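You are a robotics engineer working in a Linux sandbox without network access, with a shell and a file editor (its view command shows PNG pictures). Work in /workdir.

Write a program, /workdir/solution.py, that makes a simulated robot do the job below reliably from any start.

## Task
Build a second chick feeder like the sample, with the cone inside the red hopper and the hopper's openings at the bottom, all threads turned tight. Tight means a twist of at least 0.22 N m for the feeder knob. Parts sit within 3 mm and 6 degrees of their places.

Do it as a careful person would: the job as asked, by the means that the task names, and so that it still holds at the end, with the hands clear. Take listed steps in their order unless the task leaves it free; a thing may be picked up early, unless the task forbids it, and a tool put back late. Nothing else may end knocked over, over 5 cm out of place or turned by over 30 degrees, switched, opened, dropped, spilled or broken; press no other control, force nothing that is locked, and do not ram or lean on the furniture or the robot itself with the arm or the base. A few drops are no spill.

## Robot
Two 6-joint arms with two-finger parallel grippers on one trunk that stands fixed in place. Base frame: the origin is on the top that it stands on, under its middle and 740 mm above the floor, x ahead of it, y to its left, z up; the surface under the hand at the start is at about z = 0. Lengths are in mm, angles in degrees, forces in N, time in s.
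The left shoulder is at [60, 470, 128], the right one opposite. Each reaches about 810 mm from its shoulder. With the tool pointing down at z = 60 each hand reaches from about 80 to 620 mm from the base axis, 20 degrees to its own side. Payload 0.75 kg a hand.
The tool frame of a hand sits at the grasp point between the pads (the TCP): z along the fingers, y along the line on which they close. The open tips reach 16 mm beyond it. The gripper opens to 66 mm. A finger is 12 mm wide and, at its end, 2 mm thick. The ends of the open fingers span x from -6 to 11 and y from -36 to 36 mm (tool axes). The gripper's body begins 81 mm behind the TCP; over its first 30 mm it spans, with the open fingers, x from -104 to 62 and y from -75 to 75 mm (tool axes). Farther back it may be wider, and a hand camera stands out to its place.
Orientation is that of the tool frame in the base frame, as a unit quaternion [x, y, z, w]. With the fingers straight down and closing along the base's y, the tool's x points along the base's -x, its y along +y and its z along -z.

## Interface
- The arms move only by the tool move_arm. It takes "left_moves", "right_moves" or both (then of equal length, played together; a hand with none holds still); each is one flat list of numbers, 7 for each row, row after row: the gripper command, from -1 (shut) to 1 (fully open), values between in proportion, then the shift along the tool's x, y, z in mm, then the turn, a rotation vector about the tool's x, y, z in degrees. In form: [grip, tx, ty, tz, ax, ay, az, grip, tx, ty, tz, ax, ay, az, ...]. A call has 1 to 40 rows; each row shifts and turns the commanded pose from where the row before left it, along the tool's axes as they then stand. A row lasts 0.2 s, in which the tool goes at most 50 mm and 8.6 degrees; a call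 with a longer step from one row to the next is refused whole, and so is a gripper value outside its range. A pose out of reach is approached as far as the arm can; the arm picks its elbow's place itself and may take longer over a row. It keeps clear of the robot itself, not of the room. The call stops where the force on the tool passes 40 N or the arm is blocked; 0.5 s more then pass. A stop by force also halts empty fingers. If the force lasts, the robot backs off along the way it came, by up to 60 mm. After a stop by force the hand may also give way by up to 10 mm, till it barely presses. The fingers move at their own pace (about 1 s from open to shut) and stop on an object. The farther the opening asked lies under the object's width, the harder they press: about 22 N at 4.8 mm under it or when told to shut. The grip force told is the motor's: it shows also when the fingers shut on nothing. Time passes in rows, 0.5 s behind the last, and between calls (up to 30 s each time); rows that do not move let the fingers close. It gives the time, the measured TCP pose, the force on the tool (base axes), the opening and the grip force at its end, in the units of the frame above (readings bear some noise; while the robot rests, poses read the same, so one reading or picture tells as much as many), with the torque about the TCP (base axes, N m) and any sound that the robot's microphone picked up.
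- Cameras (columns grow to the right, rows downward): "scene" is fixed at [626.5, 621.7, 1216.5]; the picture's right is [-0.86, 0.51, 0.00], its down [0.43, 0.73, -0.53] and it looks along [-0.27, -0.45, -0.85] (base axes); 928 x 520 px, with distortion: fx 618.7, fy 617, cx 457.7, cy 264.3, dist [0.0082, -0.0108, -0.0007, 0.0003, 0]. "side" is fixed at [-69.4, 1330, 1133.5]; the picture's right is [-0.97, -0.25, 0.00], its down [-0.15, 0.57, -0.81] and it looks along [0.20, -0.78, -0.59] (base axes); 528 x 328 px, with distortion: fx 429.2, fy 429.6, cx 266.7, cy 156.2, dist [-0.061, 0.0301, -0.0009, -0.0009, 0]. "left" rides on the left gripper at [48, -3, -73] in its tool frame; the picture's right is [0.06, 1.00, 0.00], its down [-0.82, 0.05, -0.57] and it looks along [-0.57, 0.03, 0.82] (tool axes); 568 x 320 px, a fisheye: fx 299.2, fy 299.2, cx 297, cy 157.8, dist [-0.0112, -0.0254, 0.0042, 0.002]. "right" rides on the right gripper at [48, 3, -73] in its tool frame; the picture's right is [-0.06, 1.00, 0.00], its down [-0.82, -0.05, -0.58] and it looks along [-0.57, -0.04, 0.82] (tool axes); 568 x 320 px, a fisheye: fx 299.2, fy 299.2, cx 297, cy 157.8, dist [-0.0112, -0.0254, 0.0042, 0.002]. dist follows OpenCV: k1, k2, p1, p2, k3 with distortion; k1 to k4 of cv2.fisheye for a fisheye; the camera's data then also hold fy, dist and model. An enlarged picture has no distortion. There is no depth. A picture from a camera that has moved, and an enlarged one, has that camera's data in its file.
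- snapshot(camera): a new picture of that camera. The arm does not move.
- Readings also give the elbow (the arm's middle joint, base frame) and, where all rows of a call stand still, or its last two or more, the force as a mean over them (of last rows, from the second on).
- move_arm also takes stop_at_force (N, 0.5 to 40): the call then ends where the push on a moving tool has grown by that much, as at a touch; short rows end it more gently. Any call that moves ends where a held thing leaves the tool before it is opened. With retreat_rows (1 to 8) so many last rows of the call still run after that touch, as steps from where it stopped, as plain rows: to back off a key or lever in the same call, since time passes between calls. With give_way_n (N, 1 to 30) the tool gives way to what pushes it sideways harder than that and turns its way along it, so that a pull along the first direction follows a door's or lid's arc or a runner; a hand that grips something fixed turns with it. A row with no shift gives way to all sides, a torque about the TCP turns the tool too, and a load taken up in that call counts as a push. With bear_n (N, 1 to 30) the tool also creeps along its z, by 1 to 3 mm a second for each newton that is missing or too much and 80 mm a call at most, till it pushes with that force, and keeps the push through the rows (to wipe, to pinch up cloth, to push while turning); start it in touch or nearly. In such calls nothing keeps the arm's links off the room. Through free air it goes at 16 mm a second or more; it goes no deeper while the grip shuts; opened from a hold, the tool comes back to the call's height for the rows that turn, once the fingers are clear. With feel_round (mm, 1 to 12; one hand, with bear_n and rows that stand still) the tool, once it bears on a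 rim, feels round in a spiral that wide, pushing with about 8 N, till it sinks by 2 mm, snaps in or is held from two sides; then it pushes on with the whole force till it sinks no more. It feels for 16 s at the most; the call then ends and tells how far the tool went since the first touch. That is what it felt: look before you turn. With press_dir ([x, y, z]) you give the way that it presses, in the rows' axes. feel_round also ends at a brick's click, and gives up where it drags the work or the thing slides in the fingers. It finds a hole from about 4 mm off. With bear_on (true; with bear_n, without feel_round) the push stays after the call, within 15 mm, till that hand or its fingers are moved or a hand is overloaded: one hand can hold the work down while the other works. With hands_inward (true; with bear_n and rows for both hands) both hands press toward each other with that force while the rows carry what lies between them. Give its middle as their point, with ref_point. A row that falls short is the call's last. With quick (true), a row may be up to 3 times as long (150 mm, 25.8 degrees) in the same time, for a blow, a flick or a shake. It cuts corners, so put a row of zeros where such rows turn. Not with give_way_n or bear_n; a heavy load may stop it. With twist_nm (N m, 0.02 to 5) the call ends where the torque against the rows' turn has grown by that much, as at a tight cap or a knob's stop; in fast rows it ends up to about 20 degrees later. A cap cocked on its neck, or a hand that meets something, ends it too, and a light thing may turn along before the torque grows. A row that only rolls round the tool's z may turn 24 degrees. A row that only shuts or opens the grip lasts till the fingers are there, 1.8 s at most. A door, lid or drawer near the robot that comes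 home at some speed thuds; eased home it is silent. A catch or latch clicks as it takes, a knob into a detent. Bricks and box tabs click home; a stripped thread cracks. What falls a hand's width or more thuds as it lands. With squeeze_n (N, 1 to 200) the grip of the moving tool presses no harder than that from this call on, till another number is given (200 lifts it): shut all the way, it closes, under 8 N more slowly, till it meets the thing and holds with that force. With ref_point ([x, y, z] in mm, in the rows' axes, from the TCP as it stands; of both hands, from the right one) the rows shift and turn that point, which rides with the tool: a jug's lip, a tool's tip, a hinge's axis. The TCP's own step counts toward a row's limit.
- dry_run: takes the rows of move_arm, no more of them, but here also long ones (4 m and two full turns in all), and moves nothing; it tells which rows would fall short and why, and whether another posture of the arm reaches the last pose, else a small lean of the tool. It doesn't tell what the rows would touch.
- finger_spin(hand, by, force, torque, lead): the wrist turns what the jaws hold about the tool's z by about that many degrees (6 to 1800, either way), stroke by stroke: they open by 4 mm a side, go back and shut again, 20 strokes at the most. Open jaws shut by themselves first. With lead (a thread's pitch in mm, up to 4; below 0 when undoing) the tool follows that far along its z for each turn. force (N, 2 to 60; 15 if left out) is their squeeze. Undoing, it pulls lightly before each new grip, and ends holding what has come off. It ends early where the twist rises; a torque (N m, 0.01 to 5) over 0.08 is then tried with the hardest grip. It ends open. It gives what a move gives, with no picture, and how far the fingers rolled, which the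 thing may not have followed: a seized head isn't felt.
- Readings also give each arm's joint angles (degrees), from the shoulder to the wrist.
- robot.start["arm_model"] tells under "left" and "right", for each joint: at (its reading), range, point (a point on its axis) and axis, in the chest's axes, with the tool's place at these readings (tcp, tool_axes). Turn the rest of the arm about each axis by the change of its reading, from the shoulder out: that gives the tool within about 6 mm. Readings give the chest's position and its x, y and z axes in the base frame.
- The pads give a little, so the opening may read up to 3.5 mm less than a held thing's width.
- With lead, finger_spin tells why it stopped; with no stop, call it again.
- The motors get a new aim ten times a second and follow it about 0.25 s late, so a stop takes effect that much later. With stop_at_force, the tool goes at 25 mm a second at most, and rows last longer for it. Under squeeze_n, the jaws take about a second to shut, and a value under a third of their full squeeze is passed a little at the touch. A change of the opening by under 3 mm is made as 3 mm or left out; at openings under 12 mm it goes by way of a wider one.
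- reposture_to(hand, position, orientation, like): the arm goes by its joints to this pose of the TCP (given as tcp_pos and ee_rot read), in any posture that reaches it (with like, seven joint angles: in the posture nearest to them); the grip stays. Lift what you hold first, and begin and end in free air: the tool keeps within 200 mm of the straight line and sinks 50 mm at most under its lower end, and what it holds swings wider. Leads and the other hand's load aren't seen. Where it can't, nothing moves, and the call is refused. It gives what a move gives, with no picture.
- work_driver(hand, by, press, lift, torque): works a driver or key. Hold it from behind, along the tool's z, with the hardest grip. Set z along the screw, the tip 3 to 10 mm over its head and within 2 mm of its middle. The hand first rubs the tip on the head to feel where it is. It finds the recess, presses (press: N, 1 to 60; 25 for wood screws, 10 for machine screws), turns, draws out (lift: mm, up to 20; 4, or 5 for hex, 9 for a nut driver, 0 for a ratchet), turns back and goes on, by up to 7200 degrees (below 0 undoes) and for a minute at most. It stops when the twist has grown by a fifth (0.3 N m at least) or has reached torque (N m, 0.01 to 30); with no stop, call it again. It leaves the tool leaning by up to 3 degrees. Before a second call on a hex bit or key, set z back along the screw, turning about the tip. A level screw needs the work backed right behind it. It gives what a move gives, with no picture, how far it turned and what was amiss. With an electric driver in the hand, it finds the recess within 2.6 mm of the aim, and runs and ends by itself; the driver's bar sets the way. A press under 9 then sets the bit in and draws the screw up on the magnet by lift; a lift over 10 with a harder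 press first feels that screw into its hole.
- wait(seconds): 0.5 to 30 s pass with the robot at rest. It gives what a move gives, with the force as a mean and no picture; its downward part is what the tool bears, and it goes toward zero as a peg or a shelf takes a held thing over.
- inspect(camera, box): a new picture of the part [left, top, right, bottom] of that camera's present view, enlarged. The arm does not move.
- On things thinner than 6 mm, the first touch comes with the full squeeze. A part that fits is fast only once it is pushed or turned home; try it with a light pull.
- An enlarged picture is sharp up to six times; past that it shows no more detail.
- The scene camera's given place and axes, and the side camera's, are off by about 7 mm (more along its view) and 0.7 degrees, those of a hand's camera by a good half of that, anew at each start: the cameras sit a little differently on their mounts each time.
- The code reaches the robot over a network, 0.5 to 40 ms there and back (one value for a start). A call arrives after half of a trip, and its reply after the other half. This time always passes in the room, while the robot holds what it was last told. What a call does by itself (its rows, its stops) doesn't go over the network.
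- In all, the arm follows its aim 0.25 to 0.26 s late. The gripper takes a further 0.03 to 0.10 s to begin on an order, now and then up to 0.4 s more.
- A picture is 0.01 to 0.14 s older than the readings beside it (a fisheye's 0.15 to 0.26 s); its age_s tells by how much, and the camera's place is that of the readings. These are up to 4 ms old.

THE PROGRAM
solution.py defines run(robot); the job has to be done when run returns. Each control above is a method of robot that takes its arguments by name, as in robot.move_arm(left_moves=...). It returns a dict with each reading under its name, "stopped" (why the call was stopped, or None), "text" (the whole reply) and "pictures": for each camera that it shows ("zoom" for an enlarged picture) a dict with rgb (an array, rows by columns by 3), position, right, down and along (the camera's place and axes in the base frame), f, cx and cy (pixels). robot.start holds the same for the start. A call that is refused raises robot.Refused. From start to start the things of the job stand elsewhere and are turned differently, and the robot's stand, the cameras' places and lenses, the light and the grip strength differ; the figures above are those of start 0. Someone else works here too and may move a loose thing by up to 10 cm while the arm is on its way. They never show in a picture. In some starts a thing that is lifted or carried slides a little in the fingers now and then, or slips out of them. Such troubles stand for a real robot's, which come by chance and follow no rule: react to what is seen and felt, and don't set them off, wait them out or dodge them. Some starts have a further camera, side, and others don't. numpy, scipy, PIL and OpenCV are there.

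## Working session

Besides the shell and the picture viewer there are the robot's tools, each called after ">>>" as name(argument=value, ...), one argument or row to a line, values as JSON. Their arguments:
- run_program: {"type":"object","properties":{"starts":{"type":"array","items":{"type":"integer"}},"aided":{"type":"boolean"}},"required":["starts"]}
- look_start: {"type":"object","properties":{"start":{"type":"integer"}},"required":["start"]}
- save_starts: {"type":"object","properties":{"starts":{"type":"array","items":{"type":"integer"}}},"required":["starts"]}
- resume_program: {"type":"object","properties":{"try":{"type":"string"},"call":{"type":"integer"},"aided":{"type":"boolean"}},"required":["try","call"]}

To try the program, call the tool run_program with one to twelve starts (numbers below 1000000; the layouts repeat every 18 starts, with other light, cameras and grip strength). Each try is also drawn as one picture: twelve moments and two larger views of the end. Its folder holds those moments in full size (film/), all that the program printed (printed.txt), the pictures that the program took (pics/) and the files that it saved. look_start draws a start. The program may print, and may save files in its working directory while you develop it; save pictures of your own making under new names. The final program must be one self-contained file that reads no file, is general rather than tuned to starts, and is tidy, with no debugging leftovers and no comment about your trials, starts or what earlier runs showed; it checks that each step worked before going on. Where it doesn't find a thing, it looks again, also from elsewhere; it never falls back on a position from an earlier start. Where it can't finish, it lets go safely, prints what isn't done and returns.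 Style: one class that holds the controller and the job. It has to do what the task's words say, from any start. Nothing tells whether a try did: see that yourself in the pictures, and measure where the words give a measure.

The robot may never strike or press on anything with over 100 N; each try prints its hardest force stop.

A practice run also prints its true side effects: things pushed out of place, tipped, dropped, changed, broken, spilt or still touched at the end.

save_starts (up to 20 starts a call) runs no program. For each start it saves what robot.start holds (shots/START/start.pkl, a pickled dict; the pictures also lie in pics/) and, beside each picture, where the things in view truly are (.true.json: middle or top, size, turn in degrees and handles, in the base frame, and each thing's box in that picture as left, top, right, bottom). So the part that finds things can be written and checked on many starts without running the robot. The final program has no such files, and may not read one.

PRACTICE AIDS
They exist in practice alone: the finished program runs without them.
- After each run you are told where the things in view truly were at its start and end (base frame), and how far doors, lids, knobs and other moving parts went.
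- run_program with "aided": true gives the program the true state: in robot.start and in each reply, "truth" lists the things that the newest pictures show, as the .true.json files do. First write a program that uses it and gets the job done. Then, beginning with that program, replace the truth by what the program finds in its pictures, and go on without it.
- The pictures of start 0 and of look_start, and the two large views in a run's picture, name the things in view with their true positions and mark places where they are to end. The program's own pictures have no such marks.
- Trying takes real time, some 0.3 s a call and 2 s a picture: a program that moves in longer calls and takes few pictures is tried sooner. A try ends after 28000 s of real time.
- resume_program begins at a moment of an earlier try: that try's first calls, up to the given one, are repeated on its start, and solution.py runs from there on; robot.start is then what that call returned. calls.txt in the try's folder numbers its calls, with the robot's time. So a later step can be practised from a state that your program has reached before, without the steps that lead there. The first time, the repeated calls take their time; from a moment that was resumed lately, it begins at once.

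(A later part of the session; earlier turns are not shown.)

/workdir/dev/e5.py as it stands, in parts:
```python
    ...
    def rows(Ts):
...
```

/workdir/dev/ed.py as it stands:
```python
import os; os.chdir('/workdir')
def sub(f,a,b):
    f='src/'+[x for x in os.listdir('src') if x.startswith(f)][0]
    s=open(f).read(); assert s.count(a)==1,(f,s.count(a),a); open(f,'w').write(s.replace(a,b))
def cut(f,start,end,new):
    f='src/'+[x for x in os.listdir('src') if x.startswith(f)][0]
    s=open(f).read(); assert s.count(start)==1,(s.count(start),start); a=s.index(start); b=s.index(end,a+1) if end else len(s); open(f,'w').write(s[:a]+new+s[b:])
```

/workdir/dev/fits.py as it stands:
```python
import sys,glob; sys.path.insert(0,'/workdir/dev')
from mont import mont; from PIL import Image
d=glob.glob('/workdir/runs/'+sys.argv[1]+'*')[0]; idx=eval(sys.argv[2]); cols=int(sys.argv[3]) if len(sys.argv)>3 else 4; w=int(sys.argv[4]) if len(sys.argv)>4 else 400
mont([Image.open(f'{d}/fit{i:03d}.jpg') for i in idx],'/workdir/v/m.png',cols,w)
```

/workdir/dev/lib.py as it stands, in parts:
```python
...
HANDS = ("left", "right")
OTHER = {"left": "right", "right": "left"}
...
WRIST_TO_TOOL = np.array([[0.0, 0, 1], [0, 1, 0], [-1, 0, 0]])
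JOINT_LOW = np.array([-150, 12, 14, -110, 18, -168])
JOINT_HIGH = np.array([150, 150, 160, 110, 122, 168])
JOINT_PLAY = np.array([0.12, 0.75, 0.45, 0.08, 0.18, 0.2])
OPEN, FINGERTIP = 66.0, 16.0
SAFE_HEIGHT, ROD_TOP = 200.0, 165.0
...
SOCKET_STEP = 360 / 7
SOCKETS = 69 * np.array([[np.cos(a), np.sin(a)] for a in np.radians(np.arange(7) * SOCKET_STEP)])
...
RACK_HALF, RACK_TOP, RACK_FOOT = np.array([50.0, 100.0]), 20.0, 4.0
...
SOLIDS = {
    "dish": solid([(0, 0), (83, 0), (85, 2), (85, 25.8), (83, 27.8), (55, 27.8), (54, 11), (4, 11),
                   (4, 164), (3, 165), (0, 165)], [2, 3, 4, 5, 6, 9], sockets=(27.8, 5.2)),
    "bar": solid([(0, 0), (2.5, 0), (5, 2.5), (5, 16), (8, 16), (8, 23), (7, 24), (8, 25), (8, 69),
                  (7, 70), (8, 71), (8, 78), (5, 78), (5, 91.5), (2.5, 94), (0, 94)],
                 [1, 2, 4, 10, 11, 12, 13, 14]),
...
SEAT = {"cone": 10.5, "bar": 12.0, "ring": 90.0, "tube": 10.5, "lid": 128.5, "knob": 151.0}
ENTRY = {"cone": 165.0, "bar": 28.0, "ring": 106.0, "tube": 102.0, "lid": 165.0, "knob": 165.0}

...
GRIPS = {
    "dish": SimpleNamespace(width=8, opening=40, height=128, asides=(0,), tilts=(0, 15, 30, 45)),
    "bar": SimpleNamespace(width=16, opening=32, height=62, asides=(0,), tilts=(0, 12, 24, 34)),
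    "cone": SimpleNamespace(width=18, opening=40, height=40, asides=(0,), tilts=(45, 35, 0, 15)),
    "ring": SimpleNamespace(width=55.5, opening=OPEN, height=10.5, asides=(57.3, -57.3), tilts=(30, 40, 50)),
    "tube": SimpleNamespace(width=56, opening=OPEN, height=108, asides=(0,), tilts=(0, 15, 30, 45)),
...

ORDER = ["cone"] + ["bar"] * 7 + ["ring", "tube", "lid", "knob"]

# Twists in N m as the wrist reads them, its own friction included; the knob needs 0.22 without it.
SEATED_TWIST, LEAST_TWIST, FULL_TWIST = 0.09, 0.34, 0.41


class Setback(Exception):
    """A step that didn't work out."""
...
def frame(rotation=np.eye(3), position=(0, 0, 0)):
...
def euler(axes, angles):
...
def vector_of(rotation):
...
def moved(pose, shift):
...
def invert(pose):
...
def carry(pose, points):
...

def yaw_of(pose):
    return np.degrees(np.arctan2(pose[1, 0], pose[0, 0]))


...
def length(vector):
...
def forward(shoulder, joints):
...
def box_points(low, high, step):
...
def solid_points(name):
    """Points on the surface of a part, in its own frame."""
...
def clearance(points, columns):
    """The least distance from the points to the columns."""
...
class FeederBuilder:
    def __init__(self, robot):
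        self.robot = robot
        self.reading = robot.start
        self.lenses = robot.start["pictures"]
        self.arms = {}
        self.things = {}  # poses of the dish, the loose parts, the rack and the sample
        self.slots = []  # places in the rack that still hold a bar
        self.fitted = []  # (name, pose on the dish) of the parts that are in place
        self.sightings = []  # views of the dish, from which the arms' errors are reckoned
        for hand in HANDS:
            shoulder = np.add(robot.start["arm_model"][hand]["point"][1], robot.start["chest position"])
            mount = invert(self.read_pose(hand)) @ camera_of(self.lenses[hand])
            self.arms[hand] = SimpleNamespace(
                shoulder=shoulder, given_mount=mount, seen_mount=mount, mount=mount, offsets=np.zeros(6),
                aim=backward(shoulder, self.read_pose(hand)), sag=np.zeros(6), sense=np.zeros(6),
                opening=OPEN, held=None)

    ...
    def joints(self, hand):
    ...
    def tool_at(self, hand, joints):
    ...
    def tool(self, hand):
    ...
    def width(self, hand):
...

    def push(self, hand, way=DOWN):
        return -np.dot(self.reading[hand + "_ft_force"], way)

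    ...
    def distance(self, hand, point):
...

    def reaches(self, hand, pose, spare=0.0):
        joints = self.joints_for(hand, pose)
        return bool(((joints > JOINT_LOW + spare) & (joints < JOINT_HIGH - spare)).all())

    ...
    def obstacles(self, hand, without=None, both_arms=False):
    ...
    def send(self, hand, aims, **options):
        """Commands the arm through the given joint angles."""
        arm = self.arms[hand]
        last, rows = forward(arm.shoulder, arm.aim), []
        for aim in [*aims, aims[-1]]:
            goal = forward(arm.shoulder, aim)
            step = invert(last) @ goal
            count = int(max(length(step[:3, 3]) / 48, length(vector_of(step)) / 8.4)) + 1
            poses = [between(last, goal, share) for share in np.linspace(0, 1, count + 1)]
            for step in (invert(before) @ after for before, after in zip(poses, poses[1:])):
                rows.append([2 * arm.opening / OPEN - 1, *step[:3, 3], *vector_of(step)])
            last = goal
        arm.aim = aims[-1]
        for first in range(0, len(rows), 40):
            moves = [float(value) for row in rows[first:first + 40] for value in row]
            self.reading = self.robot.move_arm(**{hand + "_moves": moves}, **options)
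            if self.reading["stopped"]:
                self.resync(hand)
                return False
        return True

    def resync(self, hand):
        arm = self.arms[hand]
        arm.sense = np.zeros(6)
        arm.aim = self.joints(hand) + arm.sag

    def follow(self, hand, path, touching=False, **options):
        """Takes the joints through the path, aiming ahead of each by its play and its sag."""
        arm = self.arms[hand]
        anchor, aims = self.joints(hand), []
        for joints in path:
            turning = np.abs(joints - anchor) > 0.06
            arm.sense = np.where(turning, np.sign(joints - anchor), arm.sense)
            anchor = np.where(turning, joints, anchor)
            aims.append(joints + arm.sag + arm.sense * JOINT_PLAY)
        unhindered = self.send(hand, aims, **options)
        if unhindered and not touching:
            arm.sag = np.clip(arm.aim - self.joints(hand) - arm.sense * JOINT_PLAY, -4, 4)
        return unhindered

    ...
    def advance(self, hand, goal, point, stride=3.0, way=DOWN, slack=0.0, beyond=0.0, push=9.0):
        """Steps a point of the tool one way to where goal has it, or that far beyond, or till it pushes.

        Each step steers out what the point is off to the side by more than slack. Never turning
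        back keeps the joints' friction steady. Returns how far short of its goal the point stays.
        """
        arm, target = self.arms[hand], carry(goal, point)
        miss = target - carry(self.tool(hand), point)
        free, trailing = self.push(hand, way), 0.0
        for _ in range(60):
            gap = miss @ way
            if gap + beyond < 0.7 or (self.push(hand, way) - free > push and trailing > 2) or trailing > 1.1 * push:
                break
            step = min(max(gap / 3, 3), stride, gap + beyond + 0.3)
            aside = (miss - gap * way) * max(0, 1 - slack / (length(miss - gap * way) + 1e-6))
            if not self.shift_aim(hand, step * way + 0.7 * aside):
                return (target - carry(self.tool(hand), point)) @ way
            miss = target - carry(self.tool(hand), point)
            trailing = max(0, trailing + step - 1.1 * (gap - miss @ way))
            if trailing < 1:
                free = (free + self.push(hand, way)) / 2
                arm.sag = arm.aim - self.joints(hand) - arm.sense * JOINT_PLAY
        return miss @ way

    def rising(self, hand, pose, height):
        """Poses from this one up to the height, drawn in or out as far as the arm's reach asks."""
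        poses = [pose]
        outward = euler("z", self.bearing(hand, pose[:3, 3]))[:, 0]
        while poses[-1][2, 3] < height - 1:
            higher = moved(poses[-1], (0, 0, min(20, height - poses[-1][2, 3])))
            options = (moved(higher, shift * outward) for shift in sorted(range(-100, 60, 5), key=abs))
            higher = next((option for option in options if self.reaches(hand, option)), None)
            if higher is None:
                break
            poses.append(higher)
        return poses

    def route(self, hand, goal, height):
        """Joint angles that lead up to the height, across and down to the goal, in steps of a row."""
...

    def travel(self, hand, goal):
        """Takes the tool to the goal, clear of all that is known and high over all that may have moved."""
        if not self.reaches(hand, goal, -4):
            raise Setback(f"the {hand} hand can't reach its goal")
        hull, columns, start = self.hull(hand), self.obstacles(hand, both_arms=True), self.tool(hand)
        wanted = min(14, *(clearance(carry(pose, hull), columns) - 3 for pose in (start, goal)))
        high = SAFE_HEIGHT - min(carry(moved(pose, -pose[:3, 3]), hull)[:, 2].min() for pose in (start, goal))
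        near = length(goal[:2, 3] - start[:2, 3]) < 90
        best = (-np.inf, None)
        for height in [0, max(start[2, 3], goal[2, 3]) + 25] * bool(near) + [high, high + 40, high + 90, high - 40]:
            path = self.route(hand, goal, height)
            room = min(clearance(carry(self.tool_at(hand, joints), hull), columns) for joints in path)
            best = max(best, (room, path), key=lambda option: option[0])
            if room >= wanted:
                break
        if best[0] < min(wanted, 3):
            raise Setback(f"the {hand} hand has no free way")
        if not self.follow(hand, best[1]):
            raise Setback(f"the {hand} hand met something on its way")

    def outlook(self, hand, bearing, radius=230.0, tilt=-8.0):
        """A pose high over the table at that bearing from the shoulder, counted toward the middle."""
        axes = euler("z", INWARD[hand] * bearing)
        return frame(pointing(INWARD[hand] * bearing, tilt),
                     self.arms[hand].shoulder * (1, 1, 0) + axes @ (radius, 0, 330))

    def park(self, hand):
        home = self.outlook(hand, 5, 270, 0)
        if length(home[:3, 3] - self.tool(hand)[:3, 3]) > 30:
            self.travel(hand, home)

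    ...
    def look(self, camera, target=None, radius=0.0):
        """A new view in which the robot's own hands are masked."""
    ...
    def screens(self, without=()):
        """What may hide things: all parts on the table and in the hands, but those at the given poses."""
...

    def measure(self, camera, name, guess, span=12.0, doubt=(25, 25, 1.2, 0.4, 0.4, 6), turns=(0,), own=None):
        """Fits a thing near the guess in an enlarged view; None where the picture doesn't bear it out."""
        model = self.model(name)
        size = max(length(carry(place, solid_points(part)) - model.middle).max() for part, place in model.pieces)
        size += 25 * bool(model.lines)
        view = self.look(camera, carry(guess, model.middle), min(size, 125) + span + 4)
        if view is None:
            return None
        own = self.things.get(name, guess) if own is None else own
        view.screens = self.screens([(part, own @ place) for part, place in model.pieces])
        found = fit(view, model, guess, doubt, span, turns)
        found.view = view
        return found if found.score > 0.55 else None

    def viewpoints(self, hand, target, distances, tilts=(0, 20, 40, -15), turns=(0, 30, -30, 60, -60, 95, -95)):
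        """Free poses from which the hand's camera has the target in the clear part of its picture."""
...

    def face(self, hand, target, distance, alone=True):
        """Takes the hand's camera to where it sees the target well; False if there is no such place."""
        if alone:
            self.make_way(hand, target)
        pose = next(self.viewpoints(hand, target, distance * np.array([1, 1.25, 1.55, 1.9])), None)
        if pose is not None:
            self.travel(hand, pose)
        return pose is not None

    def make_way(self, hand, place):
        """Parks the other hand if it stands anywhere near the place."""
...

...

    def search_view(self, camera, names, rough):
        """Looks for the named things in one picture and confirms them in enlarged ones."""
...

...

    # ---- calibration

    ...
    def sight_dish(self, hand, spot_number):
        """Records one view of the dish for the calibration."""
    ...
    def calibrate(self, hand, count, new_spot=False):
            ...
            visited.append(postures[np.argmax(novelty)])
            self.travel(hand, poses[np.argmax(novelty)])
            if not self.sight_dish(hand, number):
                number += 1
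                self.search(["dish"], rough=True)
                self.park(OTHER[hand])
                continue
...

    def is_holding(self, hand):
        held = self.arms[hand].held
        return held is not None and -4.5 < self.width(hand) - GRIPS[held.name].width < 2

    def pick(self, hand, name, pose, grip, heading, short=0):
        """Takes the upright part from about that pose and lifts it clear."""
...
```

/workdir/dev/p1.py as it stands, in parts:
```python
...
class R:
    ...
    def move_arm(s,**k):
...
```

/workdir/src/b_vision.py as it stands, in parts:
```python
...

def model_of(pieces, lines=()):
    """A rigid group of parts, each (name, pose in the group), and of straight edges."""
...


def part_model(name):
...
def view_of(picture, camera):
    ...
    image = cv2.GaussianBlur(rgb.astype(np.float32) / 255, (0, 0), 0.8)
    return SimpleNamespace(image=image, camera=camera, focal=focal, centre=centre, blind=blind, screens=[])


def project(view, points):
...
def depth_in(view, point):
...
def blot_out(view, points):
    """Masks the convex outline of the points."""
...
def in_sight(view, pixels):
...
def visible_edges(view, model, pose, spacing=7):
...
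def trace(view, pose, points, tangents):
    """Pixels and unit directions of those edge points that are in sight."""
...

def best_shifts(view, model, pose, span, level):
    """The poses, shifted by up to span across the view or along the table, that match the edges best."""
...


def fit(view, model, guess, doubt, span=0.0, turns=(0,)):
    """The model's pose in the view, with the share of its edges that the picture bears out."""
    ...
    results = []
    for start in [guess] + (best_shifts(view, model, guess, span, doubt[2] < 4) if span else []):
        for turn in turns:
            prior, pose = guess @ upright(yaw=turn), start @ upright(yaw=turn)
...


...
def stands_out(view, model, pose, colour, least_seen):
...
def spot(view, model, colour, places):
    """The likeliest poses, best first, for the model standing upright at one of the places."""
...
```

```bash
cd /workdir; cp -r src /workdir/dev/src_028; python3 - <<'E'
import sys; sys.path.insert(0,'dev')
from ed import *
# ---------------- head
sub('a_','JOINT_LOW = np.array([-150, 12,','JOINT_LOW = np.array([-110, 12,')
sub('a_','JOINT_HIGH = np.array([150, 150,','JOINT_HIGH = np.array([110, 150,')
sub('a_','opening=OPEN, height=10.5,','opening=OPEN, height=12.5,')
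sub('a_','''ENTRY = {''','''LYING_LEAN = {"bar": 90, "cone": 108, "tube": 90, "knob": 90}
ENTRY = {''')
sub('a_','''ORDER = ["cone"] + ["bar"] * 7 + ["ring", "tube", "lid", "knob"]
''','''ORDER = ["cone"] + ["bar"] * 7 + ["ring", "tube", "lid", "knob"]
PATIENCE = 6  # setbacks in a row after which the job is given up

# How far a thing may be from where it is expected: along x, y and z, and about them.
ON_TABLE, ANYHOW = (25, 25, 1.2, 0.4, 0.4, 6), (10, 10, 12, 12, 12, 12)
''')
sub('a_','''def yaw_of(pose):''','''def toward(heading):
    return euler("z", heading)[:, 0]


def turned_to(pose, way):
    """The pose turned about its own z till its x is nearest to that direction."""
    side = np.cross(pose[:3, 2], way)
    side = side / length(side)
    return frame(np.c_[np.cross(side, pose[:3, 2]), side, pose[:3, 2]], pose[:3, 3])


def end_over_end(name):
    return frame(euler("y", 180), (0, 0, SOLIDS[name].height))


def yaw_of(pose):''')
# ---------------- vision
sub('b_','centre=centre, blind=blind, screens=[])','centre=centre, blind=blind,\n                           screens=[], slopes={})')
cut('b_','def best_shifts(','def fit(','''def slopes_of(view, shrink):
    """The gradients, across and down, of the picture at a reduced size."""
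    if shrink not in view.slopes:
        image = cv2.resize(np.sqrt(view.image + 0.004), None, fx=1 / shrink, fy=1 / shrink, interpolation=cv2.INTER_AREA)
        view.slopes[shrink] = [np.pad(cv2.Sobel(image, cv2.CV_32F, *order) / 8, [(MARGIN, MARGIN)] * 2 + [(0, 0)])
                               for order in ((1, 0), (0, 1))]
    return view.slopes[shrink]


def best_shifts(view, model, pose, span, level, spacing=10):
    """(votes, pose) for the two shifts, by up to span across the view or along the table, that match best."""
    middle = carry(pose, model.middle)
    depth = depth_in(view, middle)
    _, pixels, ways = trace(view, pose, *visible_edges(view, model, pose, spacing))
    shrink = max(1, int(span * view.focal / depth / 25))
    cells = int(span * view.focal / depth / shrink) + 1
    across, down = slopes_of(view, shrink)
    votes = np.zeros((2 * cells + 1,) * 2)
    for (x, y), (c, s) in zip(np.round((pixels + 0.5) / shrink - 0.5).astype(int) + MARGIN, ways):
        window = np.s_[y - cells:y + cells + 1, x - cells:x + cells + 1]
        a, b = across[window], down[window]
        votes += np.clip(length(b * c - a * s) - length(a * c + b * s), -0.02, 0.04)
    peaks = np.argwhere(votes == cv2.dilate(votes, np.ones((5, 5))))
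    shifts = []
    for y, x in sorted(peaks, key=lambda peak: -votes[tuple(peak)])[:2]:
        place = middle + view.camera[:3, :2] @ (x - cells, y - cells) * shrink * depth / view.focal
        ray = place - view.camera[:3, 3]
        if level and ray[2] < -0.25 * length(ray):
            place = place + ray * (middle[2] - place[2]) / ray[2]
        shifts.append((votes[y, x] / (len(pixels) + 10), moved(pose, place - middle)))
    return shifts


''')
sub('b_','''    for start in [guess] + (best_shifts(view, model, guess, span, doubt[2] < 4) if span else []):
''','''    shifts = best_shifts(view, model, guess, span, doubt[2] < 4) if span else []
    for start in [guess] + [pose for _, pose in shifts]:
''')
sub('b_','''def model_of(''','''MARGIN = 54


def model_of(''')
s=open('src/b_vision.py').read().rstrip()+'''


def resting_poses(name):
    """The ways in which a part may rest with its middle over the origin."""
    model, poses = part_model(name), [np.eye(4)]
    if name in LYING_LEAN:
        sweep = 180 if name in ("bar", "tube") else 360
        for yaw in np.arange(24) * sweep / 24:
            pose = frame(euler("ZY", [yaw, LYING_LEAN[name]])) @ frame(position=-model.middle)
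            poses.append(moved(pose, (0, 0, -carry(pose, solid_points(name))[:, 2].min())))
    return poses


def spot_anyhow(view, name, places):
    """Fits, best first, for a part that stands or lies within about 50 mm of one of the places."""
    model, rests = part_model(name), resting_poses(name)
    places = places[in_sight(view, project(view, places))]
    shifts = [shift for place in places for rest in rests
              for shift in best_shifts(view, model, moved(rest, place), 55, True, 6)]
    guesses = []
    for _, pose in sorted(shifts, key=lambda shift: -shift[0]):
        if len(guesses) < 16 and sum(length(carry(pose, model.middle) - carry(other, model.middle)) < 25
                                     for other in guesses) < 3:
            guesses.append(pose)
    return sorted((fit(view, model, guess, ANYHOW) for guess in guesses), key=lambda found: -found.score)


'''
open('src/b_vision.py','w').write(s)
# ---------------- motion
sub('c_','''        self.sightings = []  # views of the dish, from which the arms' errors are reckoned
''','''        self.sightings = []  # views of the dish, from which the arms' errors are reckoned
        self.surveyed = False
        self.last_places = {}  # where parts were when they were last seen or held
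''')
cut('c_','        arm.aim = aims[-1]\n','    def resync','''        for first in range(0, len(rows), 40):
            moves = [float(value) for row in rows[first:first + 40] for value in row]
            self.reading = self.robot.move_arm(**{hand + "_moves": moves}, **options)
            if self.reading["stopped"]:
                self.resync(hand)
                break
        else:
            arm.aim = aims[-1]
        if arm.held and not arm.opening and not self.is_holding(hand):
            raise Setback(f"the {arm.held.name} isn't between the fingers any more")
        return not self.reading["stopped"]

''')
sub('c_','''    def follow(self''','''    def bend_elbow(self, hand):
        """Draws in an arm that is stretched out, by its joints: rows could bend its elbow the wrong way."""
        arm, angles = self.arms[hand], self.reading[hand + "_joint angles"]
        if angles[3] < 24:
            aim = self.joints(hand) + (0, 22, 35, 0, -13, 0)
            goal = forward(arm.shoulder, aim)
            self.reading = self.robot.reposture_to(
                hand=hand, position=goal[:3, 3].tolist(), like=np.add(angles, (0, -22, 0, 35, 0, -13, 0)).tolist(),
                orientation=Rotation.from_matrix(goal[:3, :3]).as_quat().tolist())
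            arm.aim = aim

    def follow(self''')
sub('c_','''            gap = miss @ way
            if gap + beyond < 0.7 or (self.push(hand, way) - free > push and trailing > 2) or trailing > 1.1 * push:
''','''            gap, pushed = miss @ way, self.push(hand, way) - free
            if gap + beyond < 0.7 or pushed > push + 7 * (trailing <= 2) or trailing > 1.1 * push:
''')
sub('c_','''        outward = euler("z", self.bearing(hand, pose[:3, 3]))[:, 0]''','''        outward = toward(self.bearing(hand, pose[:3, 3]))''')
cut('c_','    def travel(self','    def outlook','''    def free_route(self, hand, goal):
        """A route that is clear of all that is known and high over all that may have moved, or None."""
        hull, columns, start = self.hull(hand), self.obstacles(hand, both_arms=True), self.tool(hand)
        wanted = min(14, *(clearance(carry(pose, hull), columns) - 3 for pose in (start, goal)))
        high = SAFE_HEIGHT - min(carry(moved(pose, -pose[:3, 3]), hull)[:, 2].min() for pose in (start, goal))
        step = invert(start) @ goal
        near = length(goal[:2, 3] - start[:2, 3]) < 90 and length(vector_of(step)) < 45 and wanted > 3
        best = (-np.inf, None)
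        for height in [0, max(start[2, 3], goal[2, 3]) + 25] * bool(near) + [high, high + 40, high + 90, high - 40]:
            path = self.route(hand, goal, height)
            room = min(clearance(carry(self.tool_at(hand, joints), hull), columns) for joints in path)
            best = max(best, (room, path), key=lambda option: option[0])
            if room >= wanted:
                break
        return best[1] if best[0] >= min(wanted, 3) else None

    def travel(self, hand, goal, detour=True):
        """Takes the tool to the goal; where there is no direct route, with both arms drawn back first."""
        if not self.reaches(hand, goal, -4):
            raise Setback(f"the {hand} hand can't reach its goal")
        path = self.free_route(hand, goal)
        if path is None and detour:
            for each in (OTHER[hand], hand):
                self.park(each)
            path = self.free_route(hand, goal)
        if path is None:
            raise Setback(f"the {hand} hand has no free way")
        if not self.follow(hand, path):
            raise Setback(f"the {hand} hand met something on its way")

''')
sub('c_','''            self.travel(hand, home)''','''            self.travel(hand, home, detour=False)''')
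sub('c_','''    def push(self''','''    def is_holding(self, hand):
        held = self.arms[hand].held
        return held is not None and -4.5 < self.width(hand) - GRIPS[held.name].width < 2

    def push(self''')
sub('c_','''    def reaches(self''','''    def nearest_first(self, point):
        return sorted(HANDS, key=lambda hand: self.distance(hand, point))

    def reaches(self''')
# ---------------- look
sub('d_','doubt=(25, 25, 1.2, 0.4, 0.4, 6), turns','doubt=ON_TABLE, turns')
cut('d_','    def face(self','    def make_way','''    def face(self, hand, target, distance, alone=True, **options):
        """Takes the hand's camera to where it sees the target well; False if there is no such place."""
        if alone:
            self.make_way(hand, target)
        for pose in self.viewpoints(hand, target, distance * np.array([1, 1.25, 1.55, 1.9]), **options):
            if self.free_route(hand, pose):
                self.travel(hand, pose)
                return True
        return False

''')
cut('d_','    def search_view(','    # ---- calibration','''    def tour(self, near=None):
        """Takes the hands to one outlook after another, first over a given place, and names each hand there."""
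        for hand in self.nearest_first(near) if near is not None else ():
            if self.face(hand, near * (1, 1, 0), 330):
                yield hand
        for radius, tilt, bearings in ((230, -8, (55, 25, 80, -5)), (380, -5, (40, 65, 15, -15)), (200, 12, (70, 40, 10))):
            for hand in HANDS:
                self.park(OTHER[hand])
                for bearing in bearings:
                    self.travel(hand, self.outlook(hand, bearing, radius, tilt))
                    yield hand

    def find_standing(self, hand, view, name, rough=False):
        """Spots a thing on the bare table in the view and confirms it in an enlarged one; or None."""
        for part, pose in self.screens():
            blot_out(view, carry(pose, solid_points(part)))
        if "rack" in self.things:
            blot_out(view, carry(self.things["rack"], box_points((*-RACK_HALF, 0), (*RACK_HALF, RACK_TOP), 300)))
        model, colour = self.model(name), SOLIDS[name].colour if name in SOLIDS else "wood"
        small = name in ("bar", "cone", "tube", "lid", "knob")
        turns = {"dish": (0, 17, 34), "ring": (0, 17, 34), "rack": (0, 180)}.get(name, (0,))
        if name == "dish" and self.fitted:
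            model = model_of([piece for piece in model.pieces if piece[0] != "bar"])
            turns = np.arange(21) * SOCKET_STEP / 3
        places = box_points((-60, -720, 0), (700, 720, 0), 3 if small else 6)[::2]
        for score, guess in spot(view, model, colour, places):
            if score > (0.5 if name == "sample" else 0.62):
                doubt = (30, 30, 20, 4, 4, 8) if rough else (25, 25, 2, 0.6, 0.6, 8)
                found = self.measure(hand, name, guess, 10 if small else 25, doubt, turns)
                if found and self.is_credible(name, found):
                    return found
        return None

    def is_credible(self, name, found, least_seen=0.8):
        if name == "sample":
            return True
        colour = SOLIDS[name].colour if name in SOLIDS else "wood"
        least = {"rack": 0.76, "dish": 0.62 if self.fitted else 0.68}.get(name, 0.68)
        return found.score > least and stands_out(found.view, self.model(name), found.pose, colour, least_seen) > 0.5

    def find_fallen(self, hand, view, name):
        """Spots a part that stands or lies on the table or on other things, and confirms it; or None."""
        places = box_points((-40, -700, 0), (680, 700, 0), 85)[::2]
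        if any(part == "ring" for part, _ in self.fitted):
            top = SEAT["ring"] + SOLIDS["ring"].height
            places = np.vstack([places, carry(self.things["dish"], [(*socket, top) for socket in SOCKETS])])
        view.screens, results = self.screens(), []
        for rough in spot_anyhow(view, name, places)[:4]:
            found = rough.score > 0.6 and self.measure(hand, name, rough.pose, 6, ANYHOW)
            if found and found.score > 0.72:
                results.append(found)
        return max(results, key=lambda found: found.score, default=None)

    def search(self, names, rough=False):
        """Looks over the table till the named things are found. The sample only needs avoiding."""
        for count, hand in enumerate(self.tour()):
            view = self.look(hand)
            for name in names:
                found = name not in self.things and self.find_standing(hand, view, name, rough)
                if found:
                    self.things[name] = found.pose
            if all(name in self.things or (name == "sample" and count > 6) for name in names):
                return

    def require(self, name):
        if name not in self.things:
            self.search([name], rough=not self.surveyed)
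        if name not in self.things:
            raise Setback(f"the {name} can't be found")

''')
sub('d_','''            self.travel(hand, poses[np.argmax(novelty)])
            if not self.sight_dish(hand, number):
                number += 1
                self.search(["dish"], rough=True)
''','''            if not self.free_route(hand, poses[np.argmax(novelty)]):
                continue
            self.travel(hand, poses[np.argmax(novelty)])
            if not self.sight_dish(hand, number):
                number += 1
                del self.things["dish"]
                self.require("dish")
''')
E
python3 dev/fits.py 028_start40 "[90,91,92]" 3 520
```

```text
(no output)
```

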